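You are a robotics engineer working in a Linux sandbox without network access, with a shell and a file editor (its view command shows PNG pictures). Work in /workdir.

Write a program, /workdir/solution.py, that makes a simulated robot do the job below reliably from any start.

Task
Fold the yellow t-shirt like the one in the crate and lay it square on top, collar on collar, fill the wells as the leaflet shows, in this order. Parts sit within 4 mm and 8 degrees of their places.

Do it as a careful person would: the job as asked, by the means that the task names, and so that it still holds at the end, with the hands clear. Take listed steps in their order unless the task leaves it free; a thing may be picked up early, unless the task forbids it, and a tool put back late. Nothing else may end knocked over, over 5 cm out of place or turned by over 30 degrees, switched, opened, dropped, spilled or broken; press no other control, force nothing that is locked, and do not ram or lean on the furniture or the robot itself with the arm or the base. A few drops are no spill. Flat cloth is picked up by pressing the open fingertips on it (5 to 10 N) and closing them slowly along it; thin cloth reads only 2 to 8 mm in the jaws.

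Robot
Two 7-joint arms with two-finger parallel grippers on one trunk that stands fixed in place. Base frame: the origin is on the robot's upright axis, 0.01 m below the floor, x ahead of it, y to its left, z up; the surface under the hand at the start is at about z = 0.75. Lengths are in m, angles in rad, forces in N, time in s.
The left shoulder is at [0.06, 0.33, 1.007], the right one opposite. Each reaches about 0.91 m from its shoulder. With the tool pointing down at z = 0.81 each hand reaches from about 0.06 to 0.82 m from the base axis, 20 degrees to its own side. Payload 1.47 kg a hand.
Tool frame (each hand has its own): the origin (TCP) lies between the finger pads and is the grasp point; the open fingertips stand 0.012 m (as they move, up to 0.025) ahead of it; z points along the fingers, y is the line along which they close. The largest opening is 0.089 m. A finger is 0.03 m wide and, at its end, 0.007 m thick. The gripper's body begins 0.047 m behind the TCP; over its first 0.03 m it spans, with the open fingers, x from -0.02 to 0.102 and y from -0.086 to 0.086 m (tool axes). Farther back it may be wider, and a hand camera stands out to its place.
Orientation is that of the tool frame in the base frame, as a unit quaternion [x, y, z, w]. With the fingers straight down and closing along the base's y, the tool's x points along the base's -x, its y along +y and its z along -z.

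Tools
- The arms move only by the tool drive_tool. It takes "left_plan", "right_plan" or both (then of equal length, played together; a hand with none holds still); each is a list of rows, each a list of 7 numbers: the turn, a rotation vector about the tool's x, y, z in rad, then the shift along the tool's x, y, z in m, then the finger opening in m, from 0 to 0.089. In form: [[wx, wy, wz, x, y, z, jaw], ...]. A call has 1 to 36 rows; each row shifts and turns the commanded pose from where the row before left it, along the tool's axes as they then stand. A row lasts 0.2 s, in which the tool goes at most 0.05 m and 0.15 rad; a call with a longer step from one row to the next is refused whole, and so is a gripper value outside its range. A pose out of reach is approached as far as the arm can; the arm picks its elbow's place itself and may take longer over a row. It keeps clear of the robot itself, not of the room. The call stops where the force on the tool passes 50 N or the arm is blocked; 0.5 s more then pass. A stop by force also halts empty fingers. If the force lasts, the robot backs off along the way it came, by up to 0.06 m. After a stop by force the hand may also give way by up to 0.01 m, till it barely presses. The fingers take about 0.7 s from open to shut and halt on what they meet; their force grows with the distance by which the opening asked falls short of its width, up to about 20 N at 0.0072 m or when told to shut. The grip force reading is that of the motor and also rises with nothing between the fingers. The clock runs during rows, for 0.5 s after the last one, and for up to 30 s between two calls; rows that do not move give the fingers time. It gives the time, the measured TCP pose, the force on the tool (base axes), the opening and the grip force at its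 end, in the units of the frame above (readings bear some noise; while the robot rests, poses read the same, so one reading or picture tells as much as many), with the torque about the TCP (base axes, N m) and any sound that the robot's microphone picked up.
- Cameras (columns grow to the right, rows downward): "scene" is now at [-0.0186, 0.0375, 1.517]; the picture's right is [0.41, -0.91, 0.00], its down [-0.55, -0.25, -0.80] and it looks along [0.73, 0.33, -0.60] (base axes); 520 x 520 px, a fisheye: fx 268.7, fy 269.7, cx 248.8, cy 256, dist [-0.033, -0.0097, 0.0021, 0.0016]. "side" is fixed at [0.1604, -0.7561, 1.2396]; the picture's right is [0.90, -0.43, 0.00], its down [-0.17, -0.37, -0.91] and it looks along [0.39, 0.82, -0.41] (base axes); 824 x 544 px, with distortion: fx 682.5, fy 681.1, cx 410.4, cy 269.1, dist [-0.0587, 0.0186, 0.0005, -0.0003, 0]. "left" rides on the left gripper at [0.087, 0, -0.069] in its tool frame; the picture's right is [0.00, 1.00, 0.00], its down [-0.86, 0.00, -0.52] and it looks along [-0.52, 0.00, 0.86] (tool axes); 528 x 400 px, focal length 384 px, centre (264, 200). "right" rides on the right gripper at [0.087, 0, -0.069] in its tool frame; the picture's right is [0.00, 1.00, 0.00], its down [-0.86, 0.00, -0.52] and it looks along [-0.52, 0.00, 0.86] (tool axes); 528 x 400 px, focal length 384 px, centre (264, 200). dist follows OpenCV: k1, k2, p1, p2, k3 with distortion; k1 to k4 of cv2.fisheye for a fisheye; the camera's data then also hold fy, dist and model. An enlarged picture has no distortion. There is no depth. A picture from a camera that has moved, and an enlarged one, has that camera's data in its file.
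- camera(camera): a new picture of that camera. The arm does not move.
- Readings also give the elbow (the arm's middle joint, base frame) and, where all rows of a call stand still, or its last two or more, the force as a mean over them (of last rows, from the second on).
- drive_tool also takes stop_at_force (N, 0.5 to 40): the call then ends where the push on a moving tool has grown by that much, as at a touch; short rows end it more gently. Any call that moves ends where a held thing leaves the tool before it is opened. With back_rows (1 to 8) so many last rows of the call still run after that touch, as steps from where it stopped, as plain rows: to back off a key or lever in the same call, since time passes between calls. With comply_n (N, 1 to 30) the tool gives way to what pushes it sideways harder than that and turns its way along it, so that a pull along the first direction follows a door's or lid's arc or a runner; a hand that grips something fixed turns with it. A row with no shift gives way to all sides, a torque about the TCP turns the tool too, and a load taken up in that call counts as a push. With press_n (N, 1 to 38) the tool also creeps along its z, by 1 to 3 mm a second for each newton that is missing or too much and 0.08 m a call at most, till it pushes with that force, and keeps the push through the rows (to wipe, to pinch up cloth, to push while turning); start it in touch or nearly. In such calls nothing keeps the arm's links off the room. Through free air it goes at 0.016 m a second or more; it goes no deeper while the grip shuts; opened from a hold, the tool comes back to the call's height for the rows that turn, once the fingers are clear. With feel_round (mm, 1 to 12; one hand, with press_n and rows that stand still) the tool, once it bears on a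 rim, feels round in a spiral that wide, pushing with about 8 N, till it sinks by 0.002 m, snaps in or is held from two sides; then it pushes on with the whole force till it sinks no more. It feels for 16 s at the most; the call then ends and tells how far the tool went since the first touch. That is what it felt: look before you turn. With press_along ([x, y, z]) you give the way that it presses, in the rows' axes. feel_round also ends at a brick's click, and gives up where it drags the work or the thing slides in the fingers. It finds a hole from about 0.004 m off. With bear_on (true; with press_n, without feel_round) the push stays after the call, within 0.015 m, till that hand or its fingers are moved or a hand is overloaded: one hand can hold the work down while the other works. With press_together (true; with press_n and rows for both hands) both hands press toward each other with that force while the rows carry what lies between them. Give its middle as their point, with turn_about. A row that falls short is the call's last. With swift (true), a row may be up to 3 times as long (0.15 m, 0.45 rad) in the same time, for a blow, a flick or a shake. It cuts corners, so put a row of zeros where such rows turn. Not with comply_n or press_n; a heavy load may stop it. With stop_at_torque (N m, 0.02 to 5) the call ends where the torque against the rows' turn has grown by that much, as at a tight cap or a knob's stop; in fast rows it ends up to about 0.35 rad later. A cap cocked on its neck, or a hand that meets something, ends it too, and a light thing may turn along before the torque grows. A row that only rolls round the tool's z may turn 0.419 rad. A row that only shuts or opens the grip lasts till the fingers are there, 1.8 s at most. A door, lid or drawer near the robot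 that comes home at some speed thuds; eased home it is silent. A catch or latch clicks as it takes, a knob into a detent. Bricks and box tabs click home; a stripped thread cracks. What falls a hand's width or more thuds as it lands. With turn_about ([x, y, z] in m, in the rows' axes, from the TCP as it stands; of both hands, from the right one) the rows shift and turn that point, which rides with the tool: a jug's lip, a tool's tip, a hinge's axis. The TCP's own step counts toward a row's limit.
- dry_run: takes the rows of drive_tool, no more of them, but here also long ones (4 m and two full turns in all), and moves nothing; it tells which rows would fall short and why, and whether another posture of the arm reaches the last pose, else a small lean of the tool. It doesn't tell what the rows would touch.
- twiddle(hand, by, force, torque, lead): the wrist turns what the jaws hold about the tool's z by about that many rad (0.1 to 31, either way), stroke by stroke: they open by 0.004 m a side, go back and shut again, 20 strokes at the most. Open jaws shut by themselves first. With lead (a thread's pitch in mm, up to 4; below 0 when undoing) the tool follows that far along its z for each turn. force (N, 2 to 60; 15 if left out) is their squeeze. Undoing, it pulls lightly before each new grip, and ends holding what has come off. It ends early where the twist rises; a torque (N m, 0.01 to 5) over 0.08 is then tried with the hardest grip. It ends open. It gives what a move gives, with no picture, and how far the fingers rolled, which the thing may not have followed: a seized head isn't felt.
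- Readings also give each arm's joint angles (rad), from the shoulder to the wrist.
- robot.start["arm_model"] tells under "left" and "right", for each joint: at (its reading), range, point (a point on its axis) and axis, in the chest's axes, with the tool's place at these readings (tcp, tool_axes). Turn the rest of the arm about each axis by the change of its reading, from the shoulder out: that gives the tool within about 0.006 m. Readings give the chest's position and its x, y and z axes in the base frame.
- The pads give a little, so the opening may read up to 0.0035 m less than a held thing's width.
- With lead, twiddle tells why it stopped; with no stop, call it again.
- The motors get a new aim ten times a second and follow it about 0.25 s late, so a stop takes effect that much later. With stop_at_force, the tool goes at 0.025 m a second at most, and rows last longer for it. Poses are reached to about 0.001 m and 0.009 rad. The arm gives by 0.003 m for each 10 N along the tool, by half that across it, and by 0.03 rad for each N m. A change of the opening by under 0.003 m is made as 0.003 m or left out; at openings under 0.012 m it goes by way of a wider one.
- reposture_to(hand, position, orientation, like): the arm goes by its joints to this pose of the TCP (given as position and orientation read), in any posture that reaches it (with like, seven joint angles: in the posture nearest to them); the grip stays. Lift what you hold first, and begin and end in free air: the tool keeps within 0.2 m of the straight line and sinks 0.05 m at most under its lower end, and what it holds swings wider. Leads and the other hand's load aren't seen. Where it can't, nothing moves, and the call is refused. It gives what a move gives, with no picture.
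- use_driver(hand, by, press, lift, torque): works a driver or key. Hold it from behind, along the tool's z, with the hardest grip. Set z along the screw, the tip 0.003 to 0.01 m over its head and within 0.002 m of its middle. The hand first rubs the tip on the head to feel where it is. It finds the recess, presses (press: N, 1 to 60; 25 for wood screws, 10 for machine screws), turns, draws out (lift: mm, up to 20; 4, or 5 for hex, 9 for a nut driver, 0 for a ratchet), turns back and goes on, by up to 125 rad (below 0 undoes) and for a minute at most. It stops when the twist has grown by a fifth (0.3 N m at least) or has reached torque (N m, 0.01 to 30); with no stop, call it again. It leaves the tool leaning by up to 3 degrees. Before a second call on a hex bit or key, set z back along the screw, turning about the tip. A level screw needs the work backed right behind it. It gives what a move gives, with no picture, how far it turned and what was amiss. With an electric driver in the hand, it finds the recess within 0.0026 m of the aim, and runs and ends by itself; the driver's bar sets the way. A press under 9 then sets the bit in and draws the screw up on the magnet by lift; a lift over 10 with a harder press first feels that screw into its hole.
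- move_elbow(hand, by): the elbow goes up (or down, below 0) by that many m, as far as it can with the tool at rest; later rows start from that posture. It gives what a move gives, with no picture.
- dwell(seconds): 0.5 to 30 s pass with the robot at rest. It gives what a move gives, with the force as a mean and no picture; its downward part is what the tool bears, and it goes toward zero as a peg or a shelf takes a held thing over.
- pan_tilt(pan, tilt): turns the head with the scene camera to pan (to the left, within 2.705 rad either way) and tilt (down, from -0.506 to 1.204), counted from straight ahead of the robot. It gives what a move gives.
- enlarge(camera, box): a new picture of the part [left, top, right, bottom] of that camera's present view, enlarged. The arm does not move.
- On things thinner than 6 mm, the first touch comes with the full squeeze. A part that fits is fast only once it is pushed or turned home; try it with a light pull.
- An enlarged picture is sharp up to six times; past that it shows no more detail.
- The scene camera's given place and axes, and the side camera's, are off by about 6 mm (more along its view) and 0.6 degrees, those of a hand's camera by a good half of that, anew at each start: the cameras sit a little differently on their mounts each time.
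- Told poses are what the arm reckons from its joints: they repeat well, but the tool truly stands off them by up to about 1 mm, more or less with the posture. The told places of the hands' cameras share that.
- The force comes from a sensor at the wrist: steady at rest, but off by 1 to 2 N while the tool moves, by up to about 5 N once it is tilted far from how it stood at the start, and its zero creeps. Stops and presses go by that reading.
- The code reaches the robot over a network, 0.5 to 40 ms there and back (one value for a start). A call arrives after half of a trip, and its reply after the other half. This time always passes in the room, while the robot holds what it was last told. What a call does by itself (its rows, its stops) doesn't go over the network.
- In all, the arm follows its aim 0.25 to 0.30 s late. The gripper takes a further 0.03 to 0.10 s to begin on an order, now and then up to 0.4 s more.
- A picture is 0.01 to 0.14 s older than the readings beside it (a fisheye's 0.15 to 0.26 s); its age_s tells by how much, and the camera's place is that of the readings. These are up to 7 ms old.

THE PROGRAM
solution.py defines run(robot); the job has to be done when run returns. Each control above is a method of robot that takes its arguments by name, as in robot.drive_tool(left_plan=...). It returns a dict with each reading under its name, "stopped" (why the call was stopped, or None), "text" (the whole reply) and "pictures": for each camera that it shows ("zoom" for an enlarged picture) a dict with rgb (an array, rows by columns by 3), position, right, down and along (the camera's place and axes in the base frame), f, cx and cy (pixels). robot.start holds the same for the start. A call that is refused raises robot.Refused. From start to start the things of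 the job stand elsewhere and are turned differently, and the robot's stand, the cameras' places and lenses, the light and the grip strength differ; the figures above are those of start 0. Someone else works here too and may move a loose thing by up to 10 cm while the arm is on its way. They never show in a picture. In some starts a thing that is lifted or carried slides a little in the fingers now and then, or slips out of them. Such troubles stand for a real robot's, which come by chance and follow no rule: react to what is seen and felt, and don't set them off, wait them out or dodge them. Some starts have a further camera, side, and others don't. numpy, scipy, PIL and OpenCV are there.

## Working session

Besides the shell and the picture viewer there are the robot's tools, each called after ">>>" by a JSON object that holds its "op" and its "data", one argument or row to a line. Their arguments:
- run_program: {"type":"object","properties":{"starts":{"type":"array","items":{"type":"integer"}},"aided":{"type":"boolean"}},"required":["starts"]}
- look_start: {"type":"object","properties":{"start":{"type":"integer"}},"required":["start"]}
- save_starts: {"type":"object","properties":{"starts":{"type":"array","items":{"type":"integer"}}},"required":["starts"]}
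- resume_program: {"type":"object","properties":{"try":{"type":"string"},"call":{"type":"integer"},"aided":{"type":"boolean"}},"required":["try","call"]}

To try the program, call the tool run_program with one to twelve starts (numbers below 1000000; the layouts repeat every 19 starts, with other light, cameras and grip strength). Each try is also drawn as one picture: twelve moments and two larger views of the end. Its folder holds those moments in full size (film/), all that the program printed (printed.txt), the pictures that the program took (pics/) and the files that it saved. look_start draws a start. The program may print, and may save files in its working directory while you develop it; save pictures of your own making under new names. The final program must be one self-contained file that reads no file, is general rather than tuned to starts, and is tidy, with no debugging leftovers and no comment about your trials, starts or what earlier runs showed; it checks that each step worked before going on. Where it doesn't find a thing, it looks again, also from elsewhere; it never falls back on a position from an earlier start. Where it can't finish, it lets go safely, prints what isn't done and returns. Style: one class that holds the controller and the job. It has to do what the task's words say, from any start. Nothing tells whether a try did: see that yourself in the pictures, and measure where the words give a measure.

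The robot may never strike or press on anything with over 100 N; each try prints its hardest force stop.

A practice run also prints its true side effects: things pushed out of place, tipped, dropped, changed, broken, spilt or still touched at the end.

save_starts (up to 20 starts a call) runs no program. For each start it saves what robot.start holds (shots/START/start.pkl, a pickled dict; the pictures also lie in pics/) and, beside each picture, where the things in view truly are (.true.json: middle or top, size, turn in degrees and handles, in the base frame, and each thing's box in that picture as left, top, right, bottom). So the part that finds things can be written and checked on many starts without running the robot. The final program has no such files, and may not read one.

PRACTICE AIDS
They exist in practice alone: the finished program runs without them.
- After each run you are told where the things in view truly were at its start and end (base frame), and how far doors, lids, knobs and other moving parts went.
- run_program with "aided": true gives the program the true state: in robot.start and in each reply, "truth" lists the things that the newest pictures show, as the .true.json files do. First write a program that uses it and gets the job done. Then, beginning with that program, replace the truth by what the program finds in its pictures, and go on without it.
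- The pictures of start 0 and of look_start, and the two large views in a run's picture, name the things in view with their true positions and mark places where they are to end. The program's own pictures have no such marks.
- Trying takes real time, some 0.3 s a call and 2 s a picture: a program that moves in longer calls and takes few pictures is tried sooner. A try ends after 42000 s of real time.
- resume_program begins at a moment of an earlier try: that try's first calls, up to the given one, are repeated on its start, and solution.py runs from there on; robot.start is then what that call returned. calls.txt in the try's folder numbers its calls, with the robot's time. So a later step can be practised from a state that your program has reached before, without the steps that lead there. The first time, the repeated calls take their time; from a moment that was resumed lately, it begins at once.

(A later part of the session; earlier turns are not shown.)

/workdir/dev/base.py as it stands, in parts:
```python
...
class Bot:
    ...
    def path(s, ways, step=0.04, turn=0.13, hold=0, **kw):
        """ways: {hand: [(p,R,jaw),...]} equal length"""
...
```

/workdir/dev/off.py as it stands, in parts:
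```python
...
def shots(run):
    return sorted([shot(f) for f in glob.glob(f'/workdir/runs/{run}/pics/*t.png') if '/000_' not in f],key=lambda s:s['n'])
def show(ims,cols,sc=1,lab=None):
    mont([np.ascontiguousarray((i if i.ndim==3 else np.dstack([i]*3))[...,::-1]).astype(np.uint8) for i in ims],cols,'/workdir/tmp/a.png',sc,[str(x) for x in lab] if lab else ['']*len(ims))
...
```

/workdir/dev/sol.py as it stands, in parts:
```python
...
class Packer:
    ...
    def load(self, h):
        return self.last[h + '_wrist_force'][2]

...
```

>>> {"op": "run_program", "data": {
  "starts": [240,241,242,243,244,245,246,247,296,249,250,275],
  "aided": true
}}

```text
start 240: the program ran to its end; ended at 220 s after 154 calls; force stops 0; side effects: none; picture: runs/023_start240/film.png
truly, at the start (base frame, m): yellow t-shirt middle [0.57, 0.286, 0.764], its own corners (two of the hem, then the upper outer ends) [[0.511, 0.278, 0.743], [0.548, 0.317, 0.739], [0.571, 0.251, 0.738], [0.606, 0.428, 0.744]], the middle of its top edge [0.618, 0.313, 0.739], 20% lying open; coffee tin middle [0.49, -0.38, 0.785], turned -155.0 degrees; honey jar middle [0.5, -0.262, 0.77], turned 104.0 degrees; nut tin middle [0.483, -0.547, 0.765], turned -76.0 degrees; soap carton middle [0.505, -0.187, 0.772], turned 80.0 degrees; gift crate middle [0.699, -0.308, 0.755], turned -90.0 degrees; folded yellow t-shirt middle [0.696, -0.258, 0.756], turned -90.0 degrees
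truly, at the end (base frame, m): yellow t-shirt middle [0.635, 0.161, 0.742], its own corners (two of the hem, then the upper outer ends) [[0.86, 0.189, 0.758], [0.867, -0.001, 0.747], [0.488, -0.082, 0.748], [0.625, 0.385, 0.747]], the middle of its top edge [0.418, 0.197, 0.746], 81% lying open; coffee tin middle [0.49, -0.38, 0.785], turned -155.0 degrees; honey jar middle [0.5, -0.262, 0.77], turned 104.0 degrees; nut tin middle [0.483, -0.547, 0.765], turned -76.0 degrees; soap carton middle [0.574, -0.563, 0.772], turned 0.0 degrees
RuntimeError('the fingers have missed the cloth')

start 241: the program ran to its end; ended at 311 s after 213 calls; force stops 0; side effects: none; picture: runs/023_start241/film.png
truly, at the start (base frame, m): yellow t-shirt middle [0.77, 0.308, 0.771], its own corners (two of the hem, then the upper outer ends) [[0.71, 0.304, 0.751], [0.75, 0.34, 0.747], [0.768, 0.273, 0.746], [0.814, 0.447, 0.752]], the middle of its top edge [0.82, 0.332, 0.747], 21% lying open; coffee tin middle [0.565, -0.256, 0.792], turned -179.0 degrees; honey jar middle [0.544, -0.14, 0.777], turned -75.0 degrees; nut tin middle [0.51, -0.395, 0.773], turned -109.0 degrees; soap carton middle [0.561, -0.034, 0.78], turned 100.0 degrees
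truly, at the end (base frame, m): yellow t-shirt middle [0.643, 0.203, 0.75], its own corners (two of the hem, then the upper outer ends) [[0.892, 0.343, 0.755], [0.845, -0.002, 0.748], [0.545, -0.038, 0.76], [0.554, 0.476, 0.749]], the middle of its top edge [0.631, 0.219, 0.751], 75% lying open; coffee tin middle [0.565, -0.256, 0.792], turned -179.0 degrees; honey jar middle [0.525, -0.486, 0.777], turned -121.0 degrees; nut tin middle [0.51, -0.395, 0.773], turned -109.0 degrees; soap carton middle [0.601, -0.523, 0.78], turned -5.0 degrees
RuntimeError('the shirt does not come to lie flat')

start 242: the program ran to its end; ended at 281 s after 186 calls; force stops 0; side effects: none; picture: runs/023_start242/film.png
truly, at the start (base frame, m): yellow t-shirt middle [0.624, 0.377, 0.764], its own corners (two of the hem, then the upper outer ends) [[0.581, 0.337, 0.743], [0.589, 0.39, 0.739], [0.645, 0.349, 0.739], [0.572, 0.514, 0.745]], the middle of its top edge [0.648, 0.427, 0.739], 20% lying open; coffee tin middle [0.472, -0.267, 0.785], turned 8.0 degrees; honey jar middle [0.559, 0.149, 0.77], turned 93.0 degrees; nut tin middle [0.564, -0.444, 0.766], turned 86.0 degrees; soap carton middle [0.476, -0.149, 0.773], turned 85.0 degrees; folded yellow t-shirt middle [0.709, -0.148, 0.756], turned -93.0 degrees; gift crate middle [0.71, -0.198, 0.756], turned -92.0 degrees
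truly, at the end (base frame, m): yellow t-shirt middle [0.601, 0.301, 0.743], its own corners (two of the hem, then the upper outer ends) [[0.851, 0.459, 0.744], [0.821, 0.126, 0.743], [0.499, 0.052, 0.761], [0.49, 0.571, 0.75]], the middle of its top edge [0.522, 0.305, 0.75], 81% lying open; coffee tin middle [0.472, -0.267, 0.785], turned 8.0 degrees; honey jar middle [0.484, -0.367, 0.77], turned 18.0 degrees; nut tin middle [0.564, -0.444, 0.766], turned 86.0 degrees; soap carton middle [0.476, -0.149, 0.773], turned 85.0 degrees
RuntimeError('the shirt does not come to lie flat')

start 243: the program ran to its end; ended at 203 s after 149 calls; force stops 0; side effects: farm tee is still touched; picture: runs/023_start243/film.png
truly, at the start (base frame, m): yellow t-shirt middle [0.639, 0.482, 0.773], its own corners (two of the hem, then the upper outer ends) [[0.589, 0.449, 0.752], [0.607, 0.5, 0.748], [0.655, 0.451, 0.748], [0.612, 0.625, 0.754]], the middle of its top edge [0.672, 0.527, 0.748], 20% lying open; coffee tin middle [0.524, -0.252, 0.794], turned -132.0 degrees; honey jar middle [0.527, -0.062, 0.779], turned 51.0 degrees; nut tin middle [0.542, -0.396, 0.775], turned 108.0 degrees; soap carton middle [0.551, -0.134, 0.782], turned -106.0 degrees; folded yellow t-shirt middle [0.741, -0.117, 0.765], turned -84.0 degrees; gift crate middle [0.75, -0.166, 0.765], turned -84.0 degrees
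truly, at the end (base frame, m): yellow t-shirt middle [0.601, 0.316, 0.751], its own corners (two of the hem, then the upper outer ends) [[0.832, 0.379, 0.767], [0.843, 0.177, 0.748], [0.479, 0.059, 0.759], [0.491, 0.567, 0.758]], the middle of its top edge [0.396, 0.313, 0.737], 86% lying open; coffee tin middle [0.524, -0.252, 0.794], turned -132.0 degrees; honey jar middle [0.629, -0.429, 0.779], turned -24.0 degrees; nut tin middle [0.542, -0.396, 0.775], turned 108.0 degrees; soap carton middle [0.551, -0.134, 0.782], turned -106.0 degrees
RuntimeError('the fingers have missed the cloth')

start 244: the program ran to its end; ended at 168 s after 125 calls; force stops 0; side effects: farm tee is still touched; picture: runs/023_start244/film.png
truly, at the start (base frame, m): yellow t-shirt middle [0.749, 0.433, 0.762], its own corners (two of the hem, then the upper outer ends) [[0.69, 0.421, 0.742], [0.726, 0.462, 0.738], [0.752, 0.398, 0.737], [0.777, 0.576, 0.743]], the middle of its top edge [0.796, 0.462, 0.738], 20% lying open; coffee tin middle [0.473, -0.254, 0.784], turned 105.0 degrees; honey jar middle [0.522, -0.085, 0.769], turned -67.0 degrees; nut tin middle [0.495, -0.425, 0.764], turned 93.0 degrees; soap carton middle [0.525, -0.177, 0.771], turned -113.0 degrees; folded yellow t-shirt middle [0.721, -0.213, 0.754], turned -96.0 degrees; gift crate middle [0.718, -0.262, 0.754], turned -96.0 degrees
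truly, at the end (base frame, m): yellow t-shirt middle [0.622, 0.238, 0.742], its own corners (two of the hem, then the upper outer ends) [[0.872, 0.398, 0.741], [0.845, 0.044, 0.744], [0.471, -0.005, 0.742], [0.535, 0.51, 0.744]], the middle of its top edge [0.559, 0.232, 0.738], 78% lying open; coffee tin middle [0.473, -0.254, 0.784], turned 105.0 degrees; honey jar middle [0.481, -0.341, 0.769], turned -127.0 degrees; nut tin middle [0.495, -0.425, 0.764], turned 93.0 degrees; soap carton middle [0.525, -0.177, 0.771], turned -113.0 degrees; folded yellow t-shirt middle [0.721, -0.213, 0.754], turned -96.0 degrees
Refused('it found no way there; nothing moved')

start 245: the program ran to its end; ended at 126 s after 101 calls; force stops 0; side effects: none; picture: runs/023_start245/film.png
truly, at the start (base frame, m): yellow t-shirt middle [0.63, 0.654, 0.757], its own corners (two of the hem, then the upper outer ends) [[0.571, 0.647, 0.737], [0.609, 0.685, 0.733], [0.63, 0.619, 0.732], [0.669, 0.795, 0.738]], the middle of its top edge [0.679, 0.68, 0.733], 20% lying open; coffee tin middle [0.498, -0.072, 0.779], turned 155.0 degrees; honey jar middle [0.585, 0.289, 0.764], turned 122.0 degrees; nut tin middle [0.47, 0.091, 0.759], turned 50.0 degrees; soap carton middle [0.568, -0.242, 0.766], turned 159.0 degrees
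truly, at the end (base frame, m): yellow t-shirt middle [0.63, 0.654, 0.757], its own corners (two of the hem, then the upper outer ends) [[0.571, 0.647, 0.737], [0.609, 0.685, 0.733], [0.63, 0.619, 0.732], [0.669, 0.795, 0.738]], the middle of its top edge [0.679, 0.68, 0.733], 20% lying open; coffee tin middle [0.498, -0.072, 0.779], turned 155.0 degrees; honey jar middle [0.608, -0.059, 0.761], turned 88.0 degrees; nut tin middle [0.471, 0.079, 0.759], turned 50.0 degrees; soap carton middle [0.568, -0.242, 0.766], turned 159.0 degrees; gift crate middle [0.703, 0.005, 0.749], turned -88.0 degrees; folded yellow t-shirt middle [0.701, 0.059, 0.749], turned -90.0 degrees; leaflet middle [1.013, -0.023, 0.864], turned -79.0 degrees
RuntimeError('the shirt is nowhere in sight')

start 246: the program ran to its end; ended at 283 s after 185 calls; force stops 0; side effects: none; picture: runs/023_start246/film.png
truly, at the start (base frame, m): yellow t-shirt middle [0.765, 0.374, 0.756], its own corners (two of the hem, then the upper outer ends) [[0.713, 0.346, 0.736], [0.734, 0.395, 0.732], [0.778, 0.342, 0.731], [0.75, 0.519, 0.737]], the middle of its top edge [0.801, 0.416, 0.732], 20% lying open; coffee tin middle [0.542, -0.307, 0.778], turned -84.0 degrees; honey jar middle [0.545, -0.045, 0.763], turned -33.0 degrees; nut tin middle [0.521, -0.49, 0.758], turned -94.0 degrees; soap carton middle [0.53, -0.183, 0.765], turned 57.0 degrees; gift crate middle [0.75, -0.266, 0.748], turned -95.0 degrees; folded yellow t-shirt middle [0.751, -0.216, 0.748], turned -95.0 degrees
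truly, at the end (base frame, m): yellow t-shirt middle [0.657, 0.229, 0.735], its own corners (two of the hem, then the upper outer ends) [[0.91, 0.366, 0.741], [0.86, 0.019, 0.734], [0.547, -0.006, 0.752], [0.577, 0.509, 0.744]], the middle of its top edge [0.591, 0.248, 0.738], 78% lying open; coffee tin middle [0.542, -0.307, 0.778], turned -84.0 degrees; honey jar middle [0.51, -0.39, 0.763], turned -123.0 degrees; nut tin middle [0.521, -0.49, 0.758], turned -94.0 degrees; soap carton middle [0.53, -0.183, 0.765], turned 57.0 degrees
RuntimeError('the shirt does not come to lie flat')

start 247: the program ran to its end; ended at 164 s after 122 calls; force stops 0; side effects: farm tee is still touched; picture: runs/023_start247/film.png
truly, at the start (base frame, m): yellow t-shirt middle [0.575, 0.616, 0.775], its own corners (two of the hem, then the upper outer ends) [[0.525, 0.583, 0.754], [0.542, 0.634, 0.75], [0.591, 0.585, 0.75], [0.545, 0.759, 0.756]], the middle of its top edge [0.606, 0.661, 0.75], 21% lying open; coffee tin middle [0.452, -0.128, 0.796], turned -78.0 degrees; honey jar middle [0.466, 0.191, 0.781], turned 127.0 degrees; nut tin middle [0.476, -0.235, 0.777], turned -69.0 degrees; soap carton middle [0.588, -0.36, 0.784], turned -87.0 degrees; gift crate middle [0.676, -0.042, 0.767], turned -85.0 degrees; folded yellow t-shirt middle [0.669, 0.007, 0.767], turned -85.0 degrees
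truly, at the end (base frame, m): yellow t-shirt middle [0.479, 0.432, 0.754], its own corners (two of the hem, then the upper outer ends) [[0.696, 0.629, 0.75], [0.726, 0.279, 0.754], [0.399, 0.171, 0.767], [0.328, 0.678, 0.762]], the middle of its top edge [0.435, 0.428, 0.766], 78% lying open; coffee tin middle [0.452, -0.128, 0.796], turned -78.0 degrees; honey jar middle [0.439, 0.016, 0.781], turned 112.0 degrees; nut tin middle [0.476, -0.235, 0.777], turned -69.0 degrees; soap carton middle [0.588, -0.36, 0.784], turned -87.0 degrees; folded yellow t-shirt middle [0.669, 0.007, 0.767], turned -85.0 degrees
Refused('it found no way there; nothing moved')

start 296: the program ran to its end; ended at 334 s after 243 calls; force stops 0; side effects: none; picture: runs/023_start296/film.png
truly, at the start (base frame, m): yellow t-shirt middle [0.705, 0.412, 0.762], its own corners (two of the hem, then the upper outer ends) [[0.645, 0.411, 0.742], [0.687, 0.445, 0.738], [0.702, 0.378, 0.737], [0.758, 0.549, 0.743]], the middle of its top edge [0.757, 0.433, 0.738], 20% lying open; coffee tin middle [0.44, -0.295, 0.784], turned 148.0 degrees; honey jar middle [0.51, 0.01, 0.769], turned 116.0 degrees; nut tin middle [0.447, -0.385, 0.764], turned 163.0 degrees; soap carton middle [0.498, -0.098, 0.771], turned 44.0 degrees; folded yellow t-shirt middle [0.703, -0.184, 0.754], turned -94.0 degrees; gift crate middle [0.703, -0.234, 0.754], turned -94.0 degrees
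truly, at the end (base frame, m): yellow t-shirt middle [0.581, 0.274, 0.742], its own corners (two of the hem, then the upper outer ends) [[0.83, 0.431, 0.738], [0.793, 0.092, 0.738], [0.464, 0.023, 0.737], [0.47, 0.534, 0.757]], the middle of its top edge [0.54, 0.274, 0.738], 76% lying open; coffee tin middle [0.44, -0.295, 0.784], turned 148.0 degrees; honey jar middle [0.486, -0.22, 0.769], turned 86.0 degrees; nut tin middle [0.447, -0.385, 0.764], turned 163.0 degrees; soap carton middle [0.481, -0.14, 0.771], turned -4.0 degrees
RuntimeError('the shirt does not come to lie flat')

start 249: the program ran to its end; ended at 263 s after 185 calls; force stops 0; side effects: none; picture: runs/023_start249/film.png
truly, at the start (base frame, m): yellow t-shirt middle [0.602, 0.453, 0.767], its own corners (two of the hem, then the upper outer ends) [[0.548, 0.427, 0.747], [0.572, 0.476, 0.743], [0.614, 0.421, 0.742], [0.593, 0.599, 0.748]], the middle of its top edge [0.64, 0.494, 0.743], 20% lying open; coffee tin middle [0.542, -0.255, 0.789], turned 74.0 degrees; honey jar middle [0.542, 0.045, 0.774], turned -117.0 degrees; nut tin middle [0.546, -0.37, 0.769], turned -167.0 degrees; soap carton middle [0.532, -0.102, 0.776], turned -70.0 degrees
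truly, at the end (base frame, m): yellow t-shirt middle [0.587, 0.303, 0.747], its own corners (two of the hem, then the upper outer ends) [[0.818, 0.476, 0.749], [0.812, 0.122, 0.749], [0.509, 0.046, 0.757], [0.49, 0.568, 0.757]], the middle of its top edge [0.569, 0.308, 0.747], 72% lying open; coffee tin middle [0.542, -0.255, 0.789], turned 74.0 degrees; honey jar middle [0.614, -0.428, 0.774], turned -161.0 degrees; nut tin middle [0.546, -0.37, 0.769], turned -167.0 degrees; soap carton middle [0.532, -0.102, 0.776], turned -70.0 degrees
RuntimeError('the shirt does not come to lie flat')

start 250: the program ran to its end; ended at 289 s after 196 calls; force stops 0; side effects: none; picture: runs/023_start250/film.png
truly, at the start (base frame, m): yellow t-shirt middle [0.744, 0.413, 0.761], its own corners (two of the hem, then the upper outer ends) [[0.687, 0.395, 0.74], [0.718, 0.439, 0.736], [0.75, 0.378, 0.735], [0.757, 0.558, 0.741]], the middle of its top edge [0.787, 0.447, 0.736], 20% lying open; coffee tin middle [0.545, -0.289, 0.782], turned 40.0 degrees; honey jar middle [0.542, 0.006, 0.767], turned -80.0 degrees; nut tin middle [0.617, -0.496, 0.762], turned 163.0 degrees; soap carton middle [0.553, -0.129, 0.769], turned -69.0 degrees; gift crate middle [0.762, -0.231, 0.752], turned -91.0 degrees; folded yellow t-shirt middle [0.76, -0.182, 0.753], turned -91.0 degrees
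truly, at the end (base frame, m): yellow t-shirt middle [0.622, 0.243, 0.742], its own corners (two of the hem, then the upper outer ends) [[0.822, 0.474, 0.748], [0.872, 0.129, 0.739], [0.543, 0.007, 0.746], [0.554, 0.23, 0.76]], the middle of its top edge [0.544, 0.245, 0.736], 65% lying open; coffee tin middle [0.545, -0.289, 0.782], turned 40.0 degrees; honey jar middle [0.54, -0.378, 0.767], turned -155.0 degrees; nut tin middle [0.617, -0.496, 0.762], turned 163.0 degrees; soap carton middle [0.543, -0.149, 0.769], turned 180.0 degrees
RuntimeError('the fingers have missed the cloth')

start 275: the program ran to its end; ended at 159 s after 119 calls; force stops 0; side effects: farm tee is still touched; picture: runs/023_start275/film.png
truly, at the start (base frame, m): yellow t-shirt middle [0.637, 0.626, 0.763], its own corners (two of the hem, then the upper outer ends) [[0.583, 0.601, 0.742], [0.608, 0.649, 0.738], [0.648, 0.593, 0.737], [0.632, 0.772, 0.743]], the middle of its top edge [0.676, 0.665, 0.738], 21% lying open; coffee tin middle [0.424, -0.133, 0.784], turned 98.0 degrees; honey jar middle [0.449, 0.153, 0.769], turned 46.0 degrees; nut tin middle [0.531, -0.368, 0.764], turned -81.0 degrees; soap carton middle [0.481, 0.053, 0.771], turned 53.0 degrees; gift crate middle [0.679, -0.071, 0.754], turned -93.0 degrees; folded yellow t-shirt middle [0.679, -0.022, 0.755], turned -93.0 degrees
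truly, at the end (base frame, m): yellow t-shirt middle [0.641, 0.494, 0.751], its own corners (two of the hem, then the upper outer ends) [[0.613, 0.425, 0.743], [0.657, 0.245, 0.741], [0.562, 0.319, 0.744], [0.64, 0.783, 0.752]], the middle of its top edge [0.618, 0.511, 0.752], 39% lying open; coffee tin middle [0.424, -0.133, 0.784], turned 98.0 degrees; honey jar middle [0.442, -0.226, 0.769], turned 31.0 degrees; nut tin middle [0.531, -0.368, 0.764], turned -81.0 degrees; soap carton middle [0.465, 0.014, 0.771], turned -3.0 degrees; folded yellow t-shirt middle [0.679, -0.022, 0.755], turned -93.0 degrees; gift crate middle [0.679, -0.071, 0.754], turned -93.0 degrees; leaflet middle [1.005, 0.023, 0.869], turned -89.0 degrees
Refused('it found no way there; nothing moved')
```

```bash
cd /workdir && python dev/cm.py 023 all obs:1:2:3:4:5:6 6 0.0045 -0.04,-0.3,0.54,0.72
```

```text
(no output)
```

View /workdir/tmp/a.png

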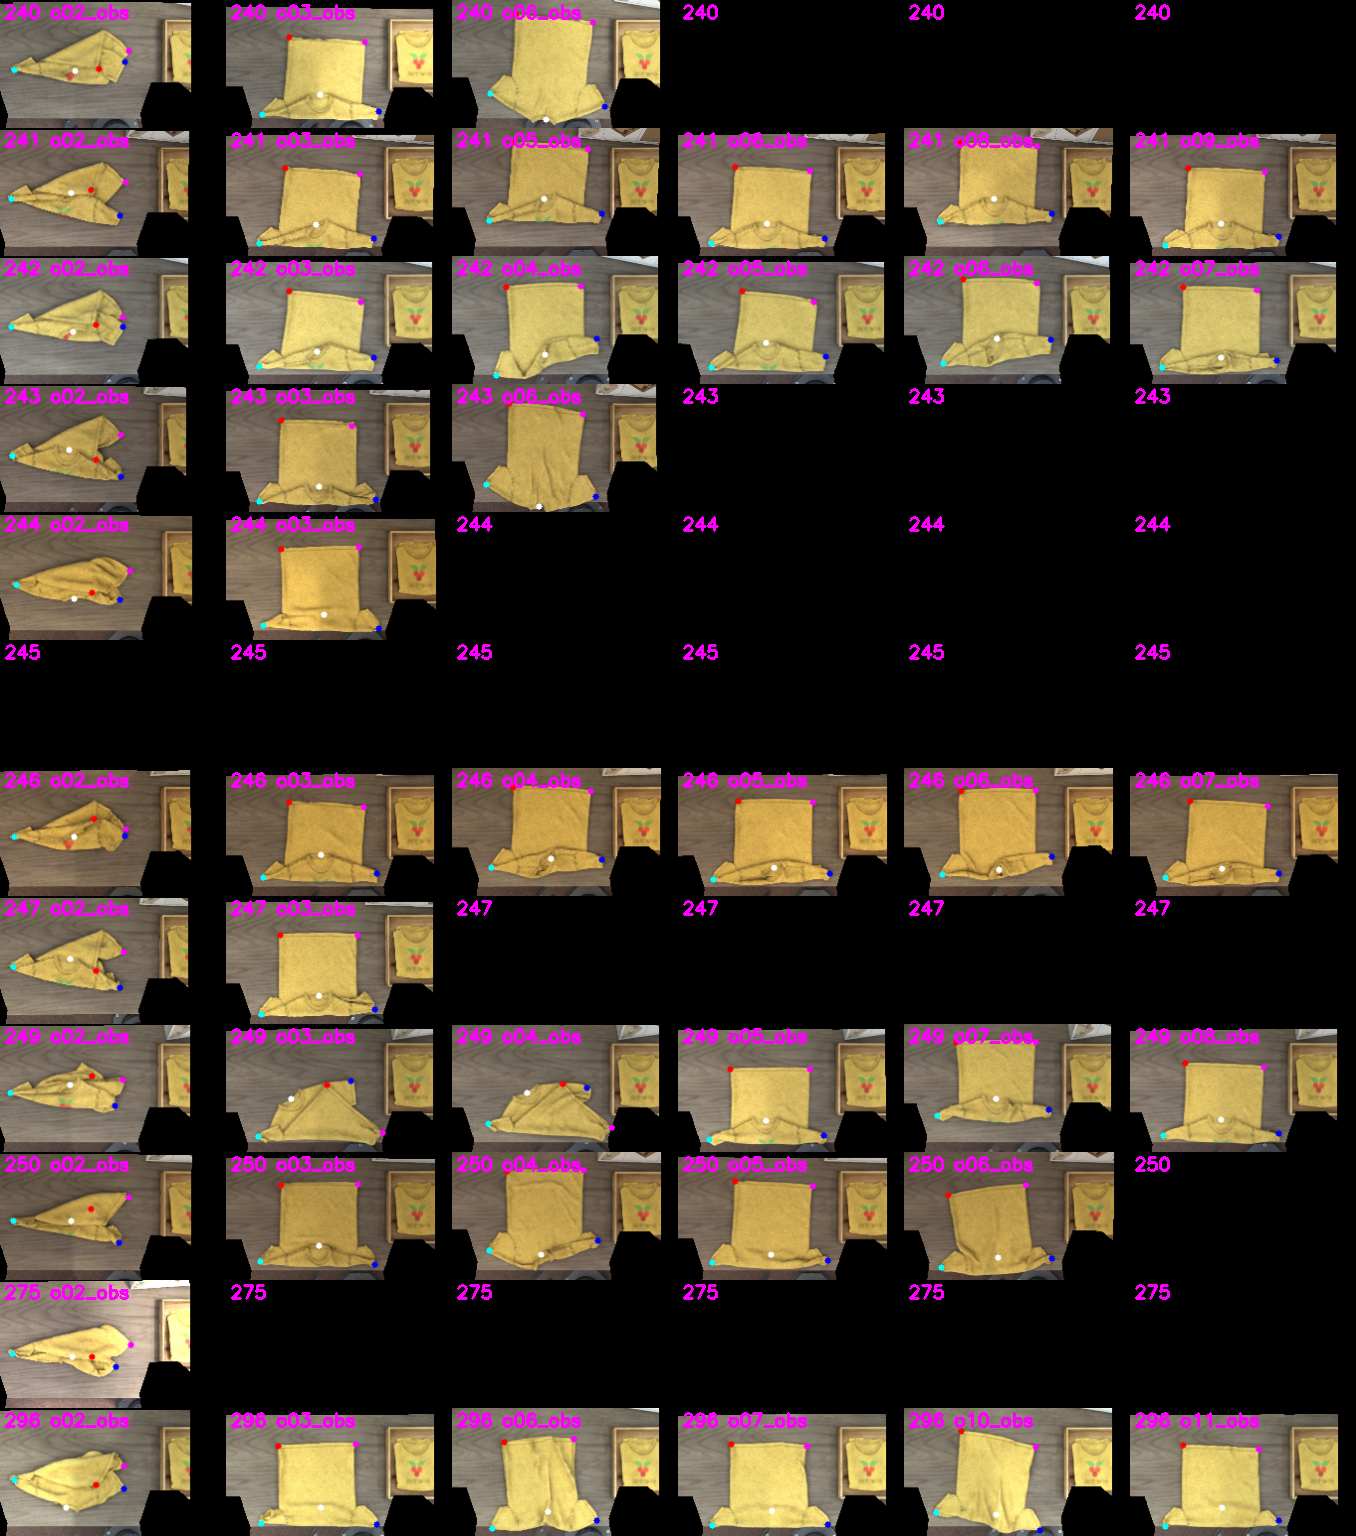

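```bash
cd /workdir && f(){ grep -v -e ' top [a-z]' -e '^  ' runs/023_start$1/log.txt | tail -n $2 | cut -c1-200; echo; }; f 240 26; f 243 8; f 244 5; f 247 5; f 275 4; f 245 20; grep -A3 -m1 FIT runs/023_start241/log.txt >/dev/null; grep -e 'touch right' -e brush runs/023_start241/log.txt | cut -c1-160; f 250 5
```

```text
[144] touch right [ 0.0002 -0.0013  0.0023] 1.6
[145] pinch {'left': ([0.232, 0.66], [0.02, 0.0], 0.0032), 'right': ([0.247, 0.162], [-0.33, 0.05], 0.0032)}
[149] lead [([0.001, 0.0, -0.002], 0.0032), ([0.003, -0.0, -0.002], 0.0032)]
[152] lead [([0.0, -0.003, -0.0], 0.0032), ([-0.002, 0.003, -0.0], 0.0032)]
[152] span 0.509
[154] lead [([-0.001, 0.002, 0.0], 0.0032), ([0.001, -0.001, 0.001], 0.0032)]
[158] lead [([0.002, -0.002, -0.001], 0.0032), ([0.002, -0.001, 0.0], 0.0032)]
[167] TRUE obs 9min [[371, 435, 11], [348, 93, 9], [35, 30, 18], [22, 557, 17], [110, 297, 5]] 0.75 top 0.0271
[167] FIT [ 0.361   0.2645 -0.0504] 0.0061 0.0241
[171] touch left [0.0009 0.0002 0.0014] 1.4
[177] touch right [0.001  0.0001 0.003 ] 1.7
[179] TRUE brush 11min [[367, 436, 11], [346, 91, 9], [33, 39, 20], [8, 554, 10], [60, 313, 12]] 0.8 top 0.0371
[182] touch right [0.0001 0.001  0.003 ] 1.7
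[184] TRUE brush 12min [[366, 434, 11], [331, 89, 11], [-22, 39, -46], [4, 553, 11], [24, 303, -101]] 0.76 top 0.0201
[198] TRUE obs 13min [[476, 430, 5], [438, 84, 8], [59, 31, 10], [117, 550, 10], [-4, 296, 1]] 0.94 top 0.0171
[198] FIT [ 0.4568  0.256  -0.0936] 0.0041 0.015
[202] touch left [0.     0.0011 0.001 ] 0.6
[204] pinch {'left': ([0.433, 0.425], [-0.09, 0.3], 0.0032)}
[205] lead [([-0.0, 0.0, -0.001], 0.0032)]
[211] touch left [-0.0001 -0.0011  0.002 ] 1.1
[213] pinch {'left': ([0.273, 0.436], [-0.09, 0.0], 0.0024)}
[214] lead [([0.0, 0.002, -0.001], 0.002)]
[219] touch left [ 0.0004 -0.0019 -0.0006] 0.5
[220] pinch {'left': ([0.155, 0.513], [-0.09, 0.0], 0.0)}
Traceback (most recent call last):
RuntimeError: the fingers have missed the cloth

[189] FIT [ 0.439   0.2893 -0.112 ] 0.0143 0.0273
[193] touch left [ 0.0007 -0.0002  0.0032] 1.3
[194] pinch {'left': ([0.418, 0.459], [-0.11, 0.25], 0.0032)}
[196] lead [([-0.0, -0.0, -0.002], 0.0032)]
[202] touch left [-0.0008  0.0001  0.003 ] 1.2
[203] pinch {'left': ([0.258, 0.473], [-0.11, 0.0], 0.0005)}
Traceback (most recent call last):
RuntimeError: the fingers have missed the cloth

[159] FIT [0.3825 0.2984 0.0311] 0.0084 0.0255
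[162] touch left [ 0.0005 -0.0008  0.0046] 2.2
[167] REPOSTURE right [0.0655 0.3329 0.0448] [0.0518 0.2489 0.0872] [-1.482, -1.049, 2.182, 1.679, 2.232, 0.475, -1.564]
Traceback (most recent call last):
Refused: it found no way there; nothing moved

[152] FIT [ 3.709e-01  3.050e-01 -1.000e-04] 0.0061 0.022
[155] touch left [ 0.     -0.0005  0.002 ] 1.9
[163] REPOSTURE right [0.1206 0.359  0.0448] [0.1097 0.3275 0.0696] [1.237, 1.604, -0.728, 0.347, 0.955, 0.387, -0.23]
Traceback (most recent call last):
Refused: it found no way there; nothing moved

[154] TRUE obs 5min [[193, 307, 8], [246, 129, 6], [147, 199, 9], [205, 663, 20], [194, 393, 17]] 0.39 top 0.0532
[158] REPOSTURE right [0.2223 0.1474 0.0442] [0.2233 0.1435 0.0365] [-2.005, -1.328, 2.574, 0.922, -0.295, 0.401, 1.19]
Traceback (most recent call last):
Refused: it found no way there; nothing moved

[0] {'flap': 1, 'end': 0.025, 'order': 2, 'stroke': 1, 'rounds': 3}
[93] grip nut tin left 5.7596 0.0 [0.0004 0.0005 0.    ] 0.0548 16.9
[113] grip honey jar left 0.0 0.0 [0.001  0.0003 0.    ] 0.0436 17.2
Traceback (most recent call last):
RuntimeError: the shirt is nowhere in sight

[161] touch right [ 0.0006 -0.      0.0046] 1.9
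[203] touch right [ 0.0004 -0.0004  0.0727] 0.0
[206] TRUE brush 12min [[360, 452, 11], [330, 118, 1], [40, 55, 13], [18, 570, 4], [100, 313, 20]] 0.73 top 0.0243
[228] touch right [0.0009 0.0002 0.0042] 1.7
[265] touch right [-0.0003 -0.0001  0.0724] 0.0
[268] TRUE brush 19min [[361, 465, 8], [343, 125, 2], [39, 58, 14], [15, 570, 4], [107, 319, 5]] 0.75 top 0.0253
[288] touch right [0.0003 0.0006 0.004 ] 1.8
[280] lead [([0.001, -0.001, -0.002], 0.0044)]
[287] touch left [ 0.0002 -0.0002  0.0007] 0.9
[289] pinch {'left': ([0.155, 0.48], [0.15, 0.0], 0.0)}
Traceback (most recent call last):
RuntimeError: the fingers have missed the cloth
```

View /workdir/runs/023_start245/film.png

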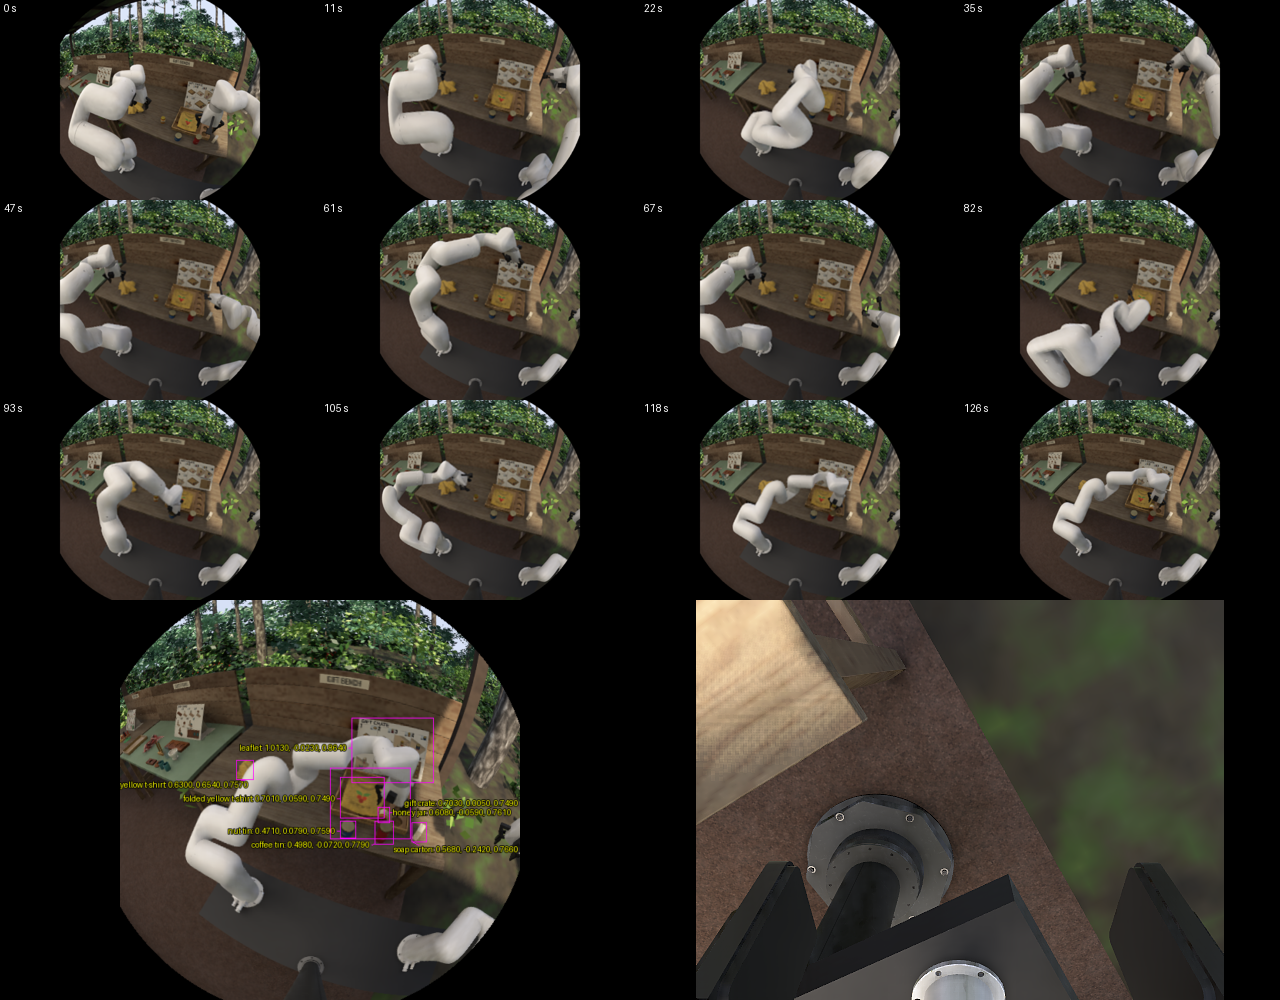

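```bash
cd /workdir && python - <<'E'
import pickle,numpy as np
np.set_printoptions(precision=3,suppress=True,linewidth=170)
d=pickle.load(open('/workdir/shots/0/start.pkl','rb'))
for h in ('left','right'):
    m=d['arm_model'][h]
    for k in m: print(h,k,np.round(m[k],3).tolist())
print([k for k in d])
E
sed -n 76,101p runs/023_start245/calls.txt | tr '\n' ';'; grep -n '198\.\|197\.' runs/023_start240/calls.txt; cat src/22_cal.py | head -5; cat runs/023_start245/printed.txt | head
```

```text
left at [-1.092, -0.657, 0.846, 2.194, 0.479, 1.437, 2.711]
left range [[-3.054, 3.054], [-2.025, 2.059], [-3.054, 3.054], [-0.052, 3.159], [-3.054, 3.054], [-1.658, 3.107], [-3.054, 3.054]]
left point [[0.06, 0.33, 0.0], [0.06, 0.33, 0.0], [-0.022, 0.171, 0.232], [0.025, 0.178, 0.253], [0.357, 0.291, 0.276], [0.357, 0.291, 0.276], [0.426, 0.322, 0.179]]
left axis [[0.0, 0.0, -1.0], [-0.887, 0.461, 0.0], [0.282, 0.542, -0.792], [-0.315, 0.832, 0.458], [-0.9, -0.414, 0.133], [-0.418, 0.909, 0.0], [0.0, -0.0, 1.0]]
76 97.4 s drive_tool;77 98.6 s drive_tool;78 99.8 s drive_tool;79 102.0 s drive_tool;80 102.8 s drive_tool;81 102.8 s camera;82 105.2 s drive_tool;83 106.0 s drive_tool;84 106.0 s camera;85 108.0 s drive_tool;86 108.0 s camera;87 109.0 s drive_tool;88 111.4 s drive_tool;89 113.3 s drive_tool;90 117.1 s drive_tool;91 118.0 s drive_tool;92 119.2 s drive_tool;93 120.1 s drive_tool;94 121.3 s drive_tool;95 122.2 s drive_tool;96 123.0 s drive_tool;97 124.2 s drive_tool;98 124.2 s camera;99 125.0 s drive_tool;100 125.8 s drive_tool;101 125.8 s camera;137:137 197.1 s drive_tool
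138:138 197.9 s drive_tool
139:139 197.9 s camera
140:140 197.9 s camera

    def triangulate(self, shots, pixels, valid, slack):
        """Where features (pixels per picture) lie, and by what angles their lines of sight miss them."""
        eyes, lines = map(np.array, zip(*(self.sight(s, p) for s, p in zip(shots, pixels))))
        eyes = eyes + slack
RuntimeError('the shirt is nowhere in sight')Traceback (most recent call last):
  File "<stdin>", line 6, in <module>
    return _wrapfunc(a, 'round', decimals=decimals, out=out)
    return _wrapit(obj, method, *args, **kwds)
    result = getattr(arr, method)(*args, **kwds)
numpy._core._exceptions._UFuncOutputCastingError: Cannot cast ufunc 'multiply' output from dtype('float64') to dtype('bool') with casting rule 'same_kind'
```

```bash
cd /workdir && python - <<'E'
import pickle,numpy as np
d=pickle.load(open('/workdir/shots/0/start.pkl','rb'))
for h in ('left','right'):
    m=d['arm_model'][h]
    for k in m:
        if h=='right' and k!='range' or k not in('at','range','point','axis'): print(h,k,m[k])
print([k for k in d])
E
cat > tmp/v.py <<'E'
import sys;sys.path.insert(0,'/workdir/dev')
from cm import *
S=[s for s in shots('023_start245') if s['n']>=80]
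show([s['rgb'] for s in S],5,0.6,[s['n'] for s in S])
E
python tmp/v.py
```

```text
left slides [False, False, False, False, False, False, False]
left tcp [0.4257, 0.3224, 0.0289]
left tool_axes [[-1.0, -0.0003, 0.0003], [-0.0003, 1.0, 0.0003], [-0.0003, 0.0003, -1.0]]
right at [0.75084, -0.23457, -0.08255, 1.87536, -0.01902, 1.49889, -2.47069]
right point [[0.06, -0.33, 0.0], [0.06, -0.33, 0.0], [0.0102, -0.3765, 0.285], [0.0504, -0.3449, 0.2971], [0.323, -0.13, 0.3502], [0.323, -0.13, 0.3502], [0.3826, -0.0826, 0.2533]]
right axis [[0.0, 0.0, 1.0], [-0.6822, 0.7312, 0.0], [-0.1699, -0.1585, 0.9726], [-0.6212, 0.7834, 0.0192], [0.7807, 0.6208, -0.0707], [-0.6224, 0.7827, 0.0002], [0.0008, 0.0008, -1.0]]
right slides [False, False, False, False, False, False, False]
right tcp [0.3827, -0.0825, 0.1035]
right tool_axes [[-1.0, -0.0008, -0.0008], [-0.0008, 1.0, 0.0008], [0.0008, 0.0008, -1.0]]
['stopped', 'text', 'time', 'left_position', 'left_orientation', 'left_wrist_force', 'left_ft_torque', 'left_grip_width', 'left_grip_force', 'left_joint angles', 'left_elbow', 'right_position', 'right_orientation', 'right_wrist_force', 'right_ft_torque', 'right_grip_width', 'right_grip_force', 'right_joint angles', 'right_elbow', 'chest position', 'chest axes', 'head pan, tilt', 'pictures', 'arm_model']
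```

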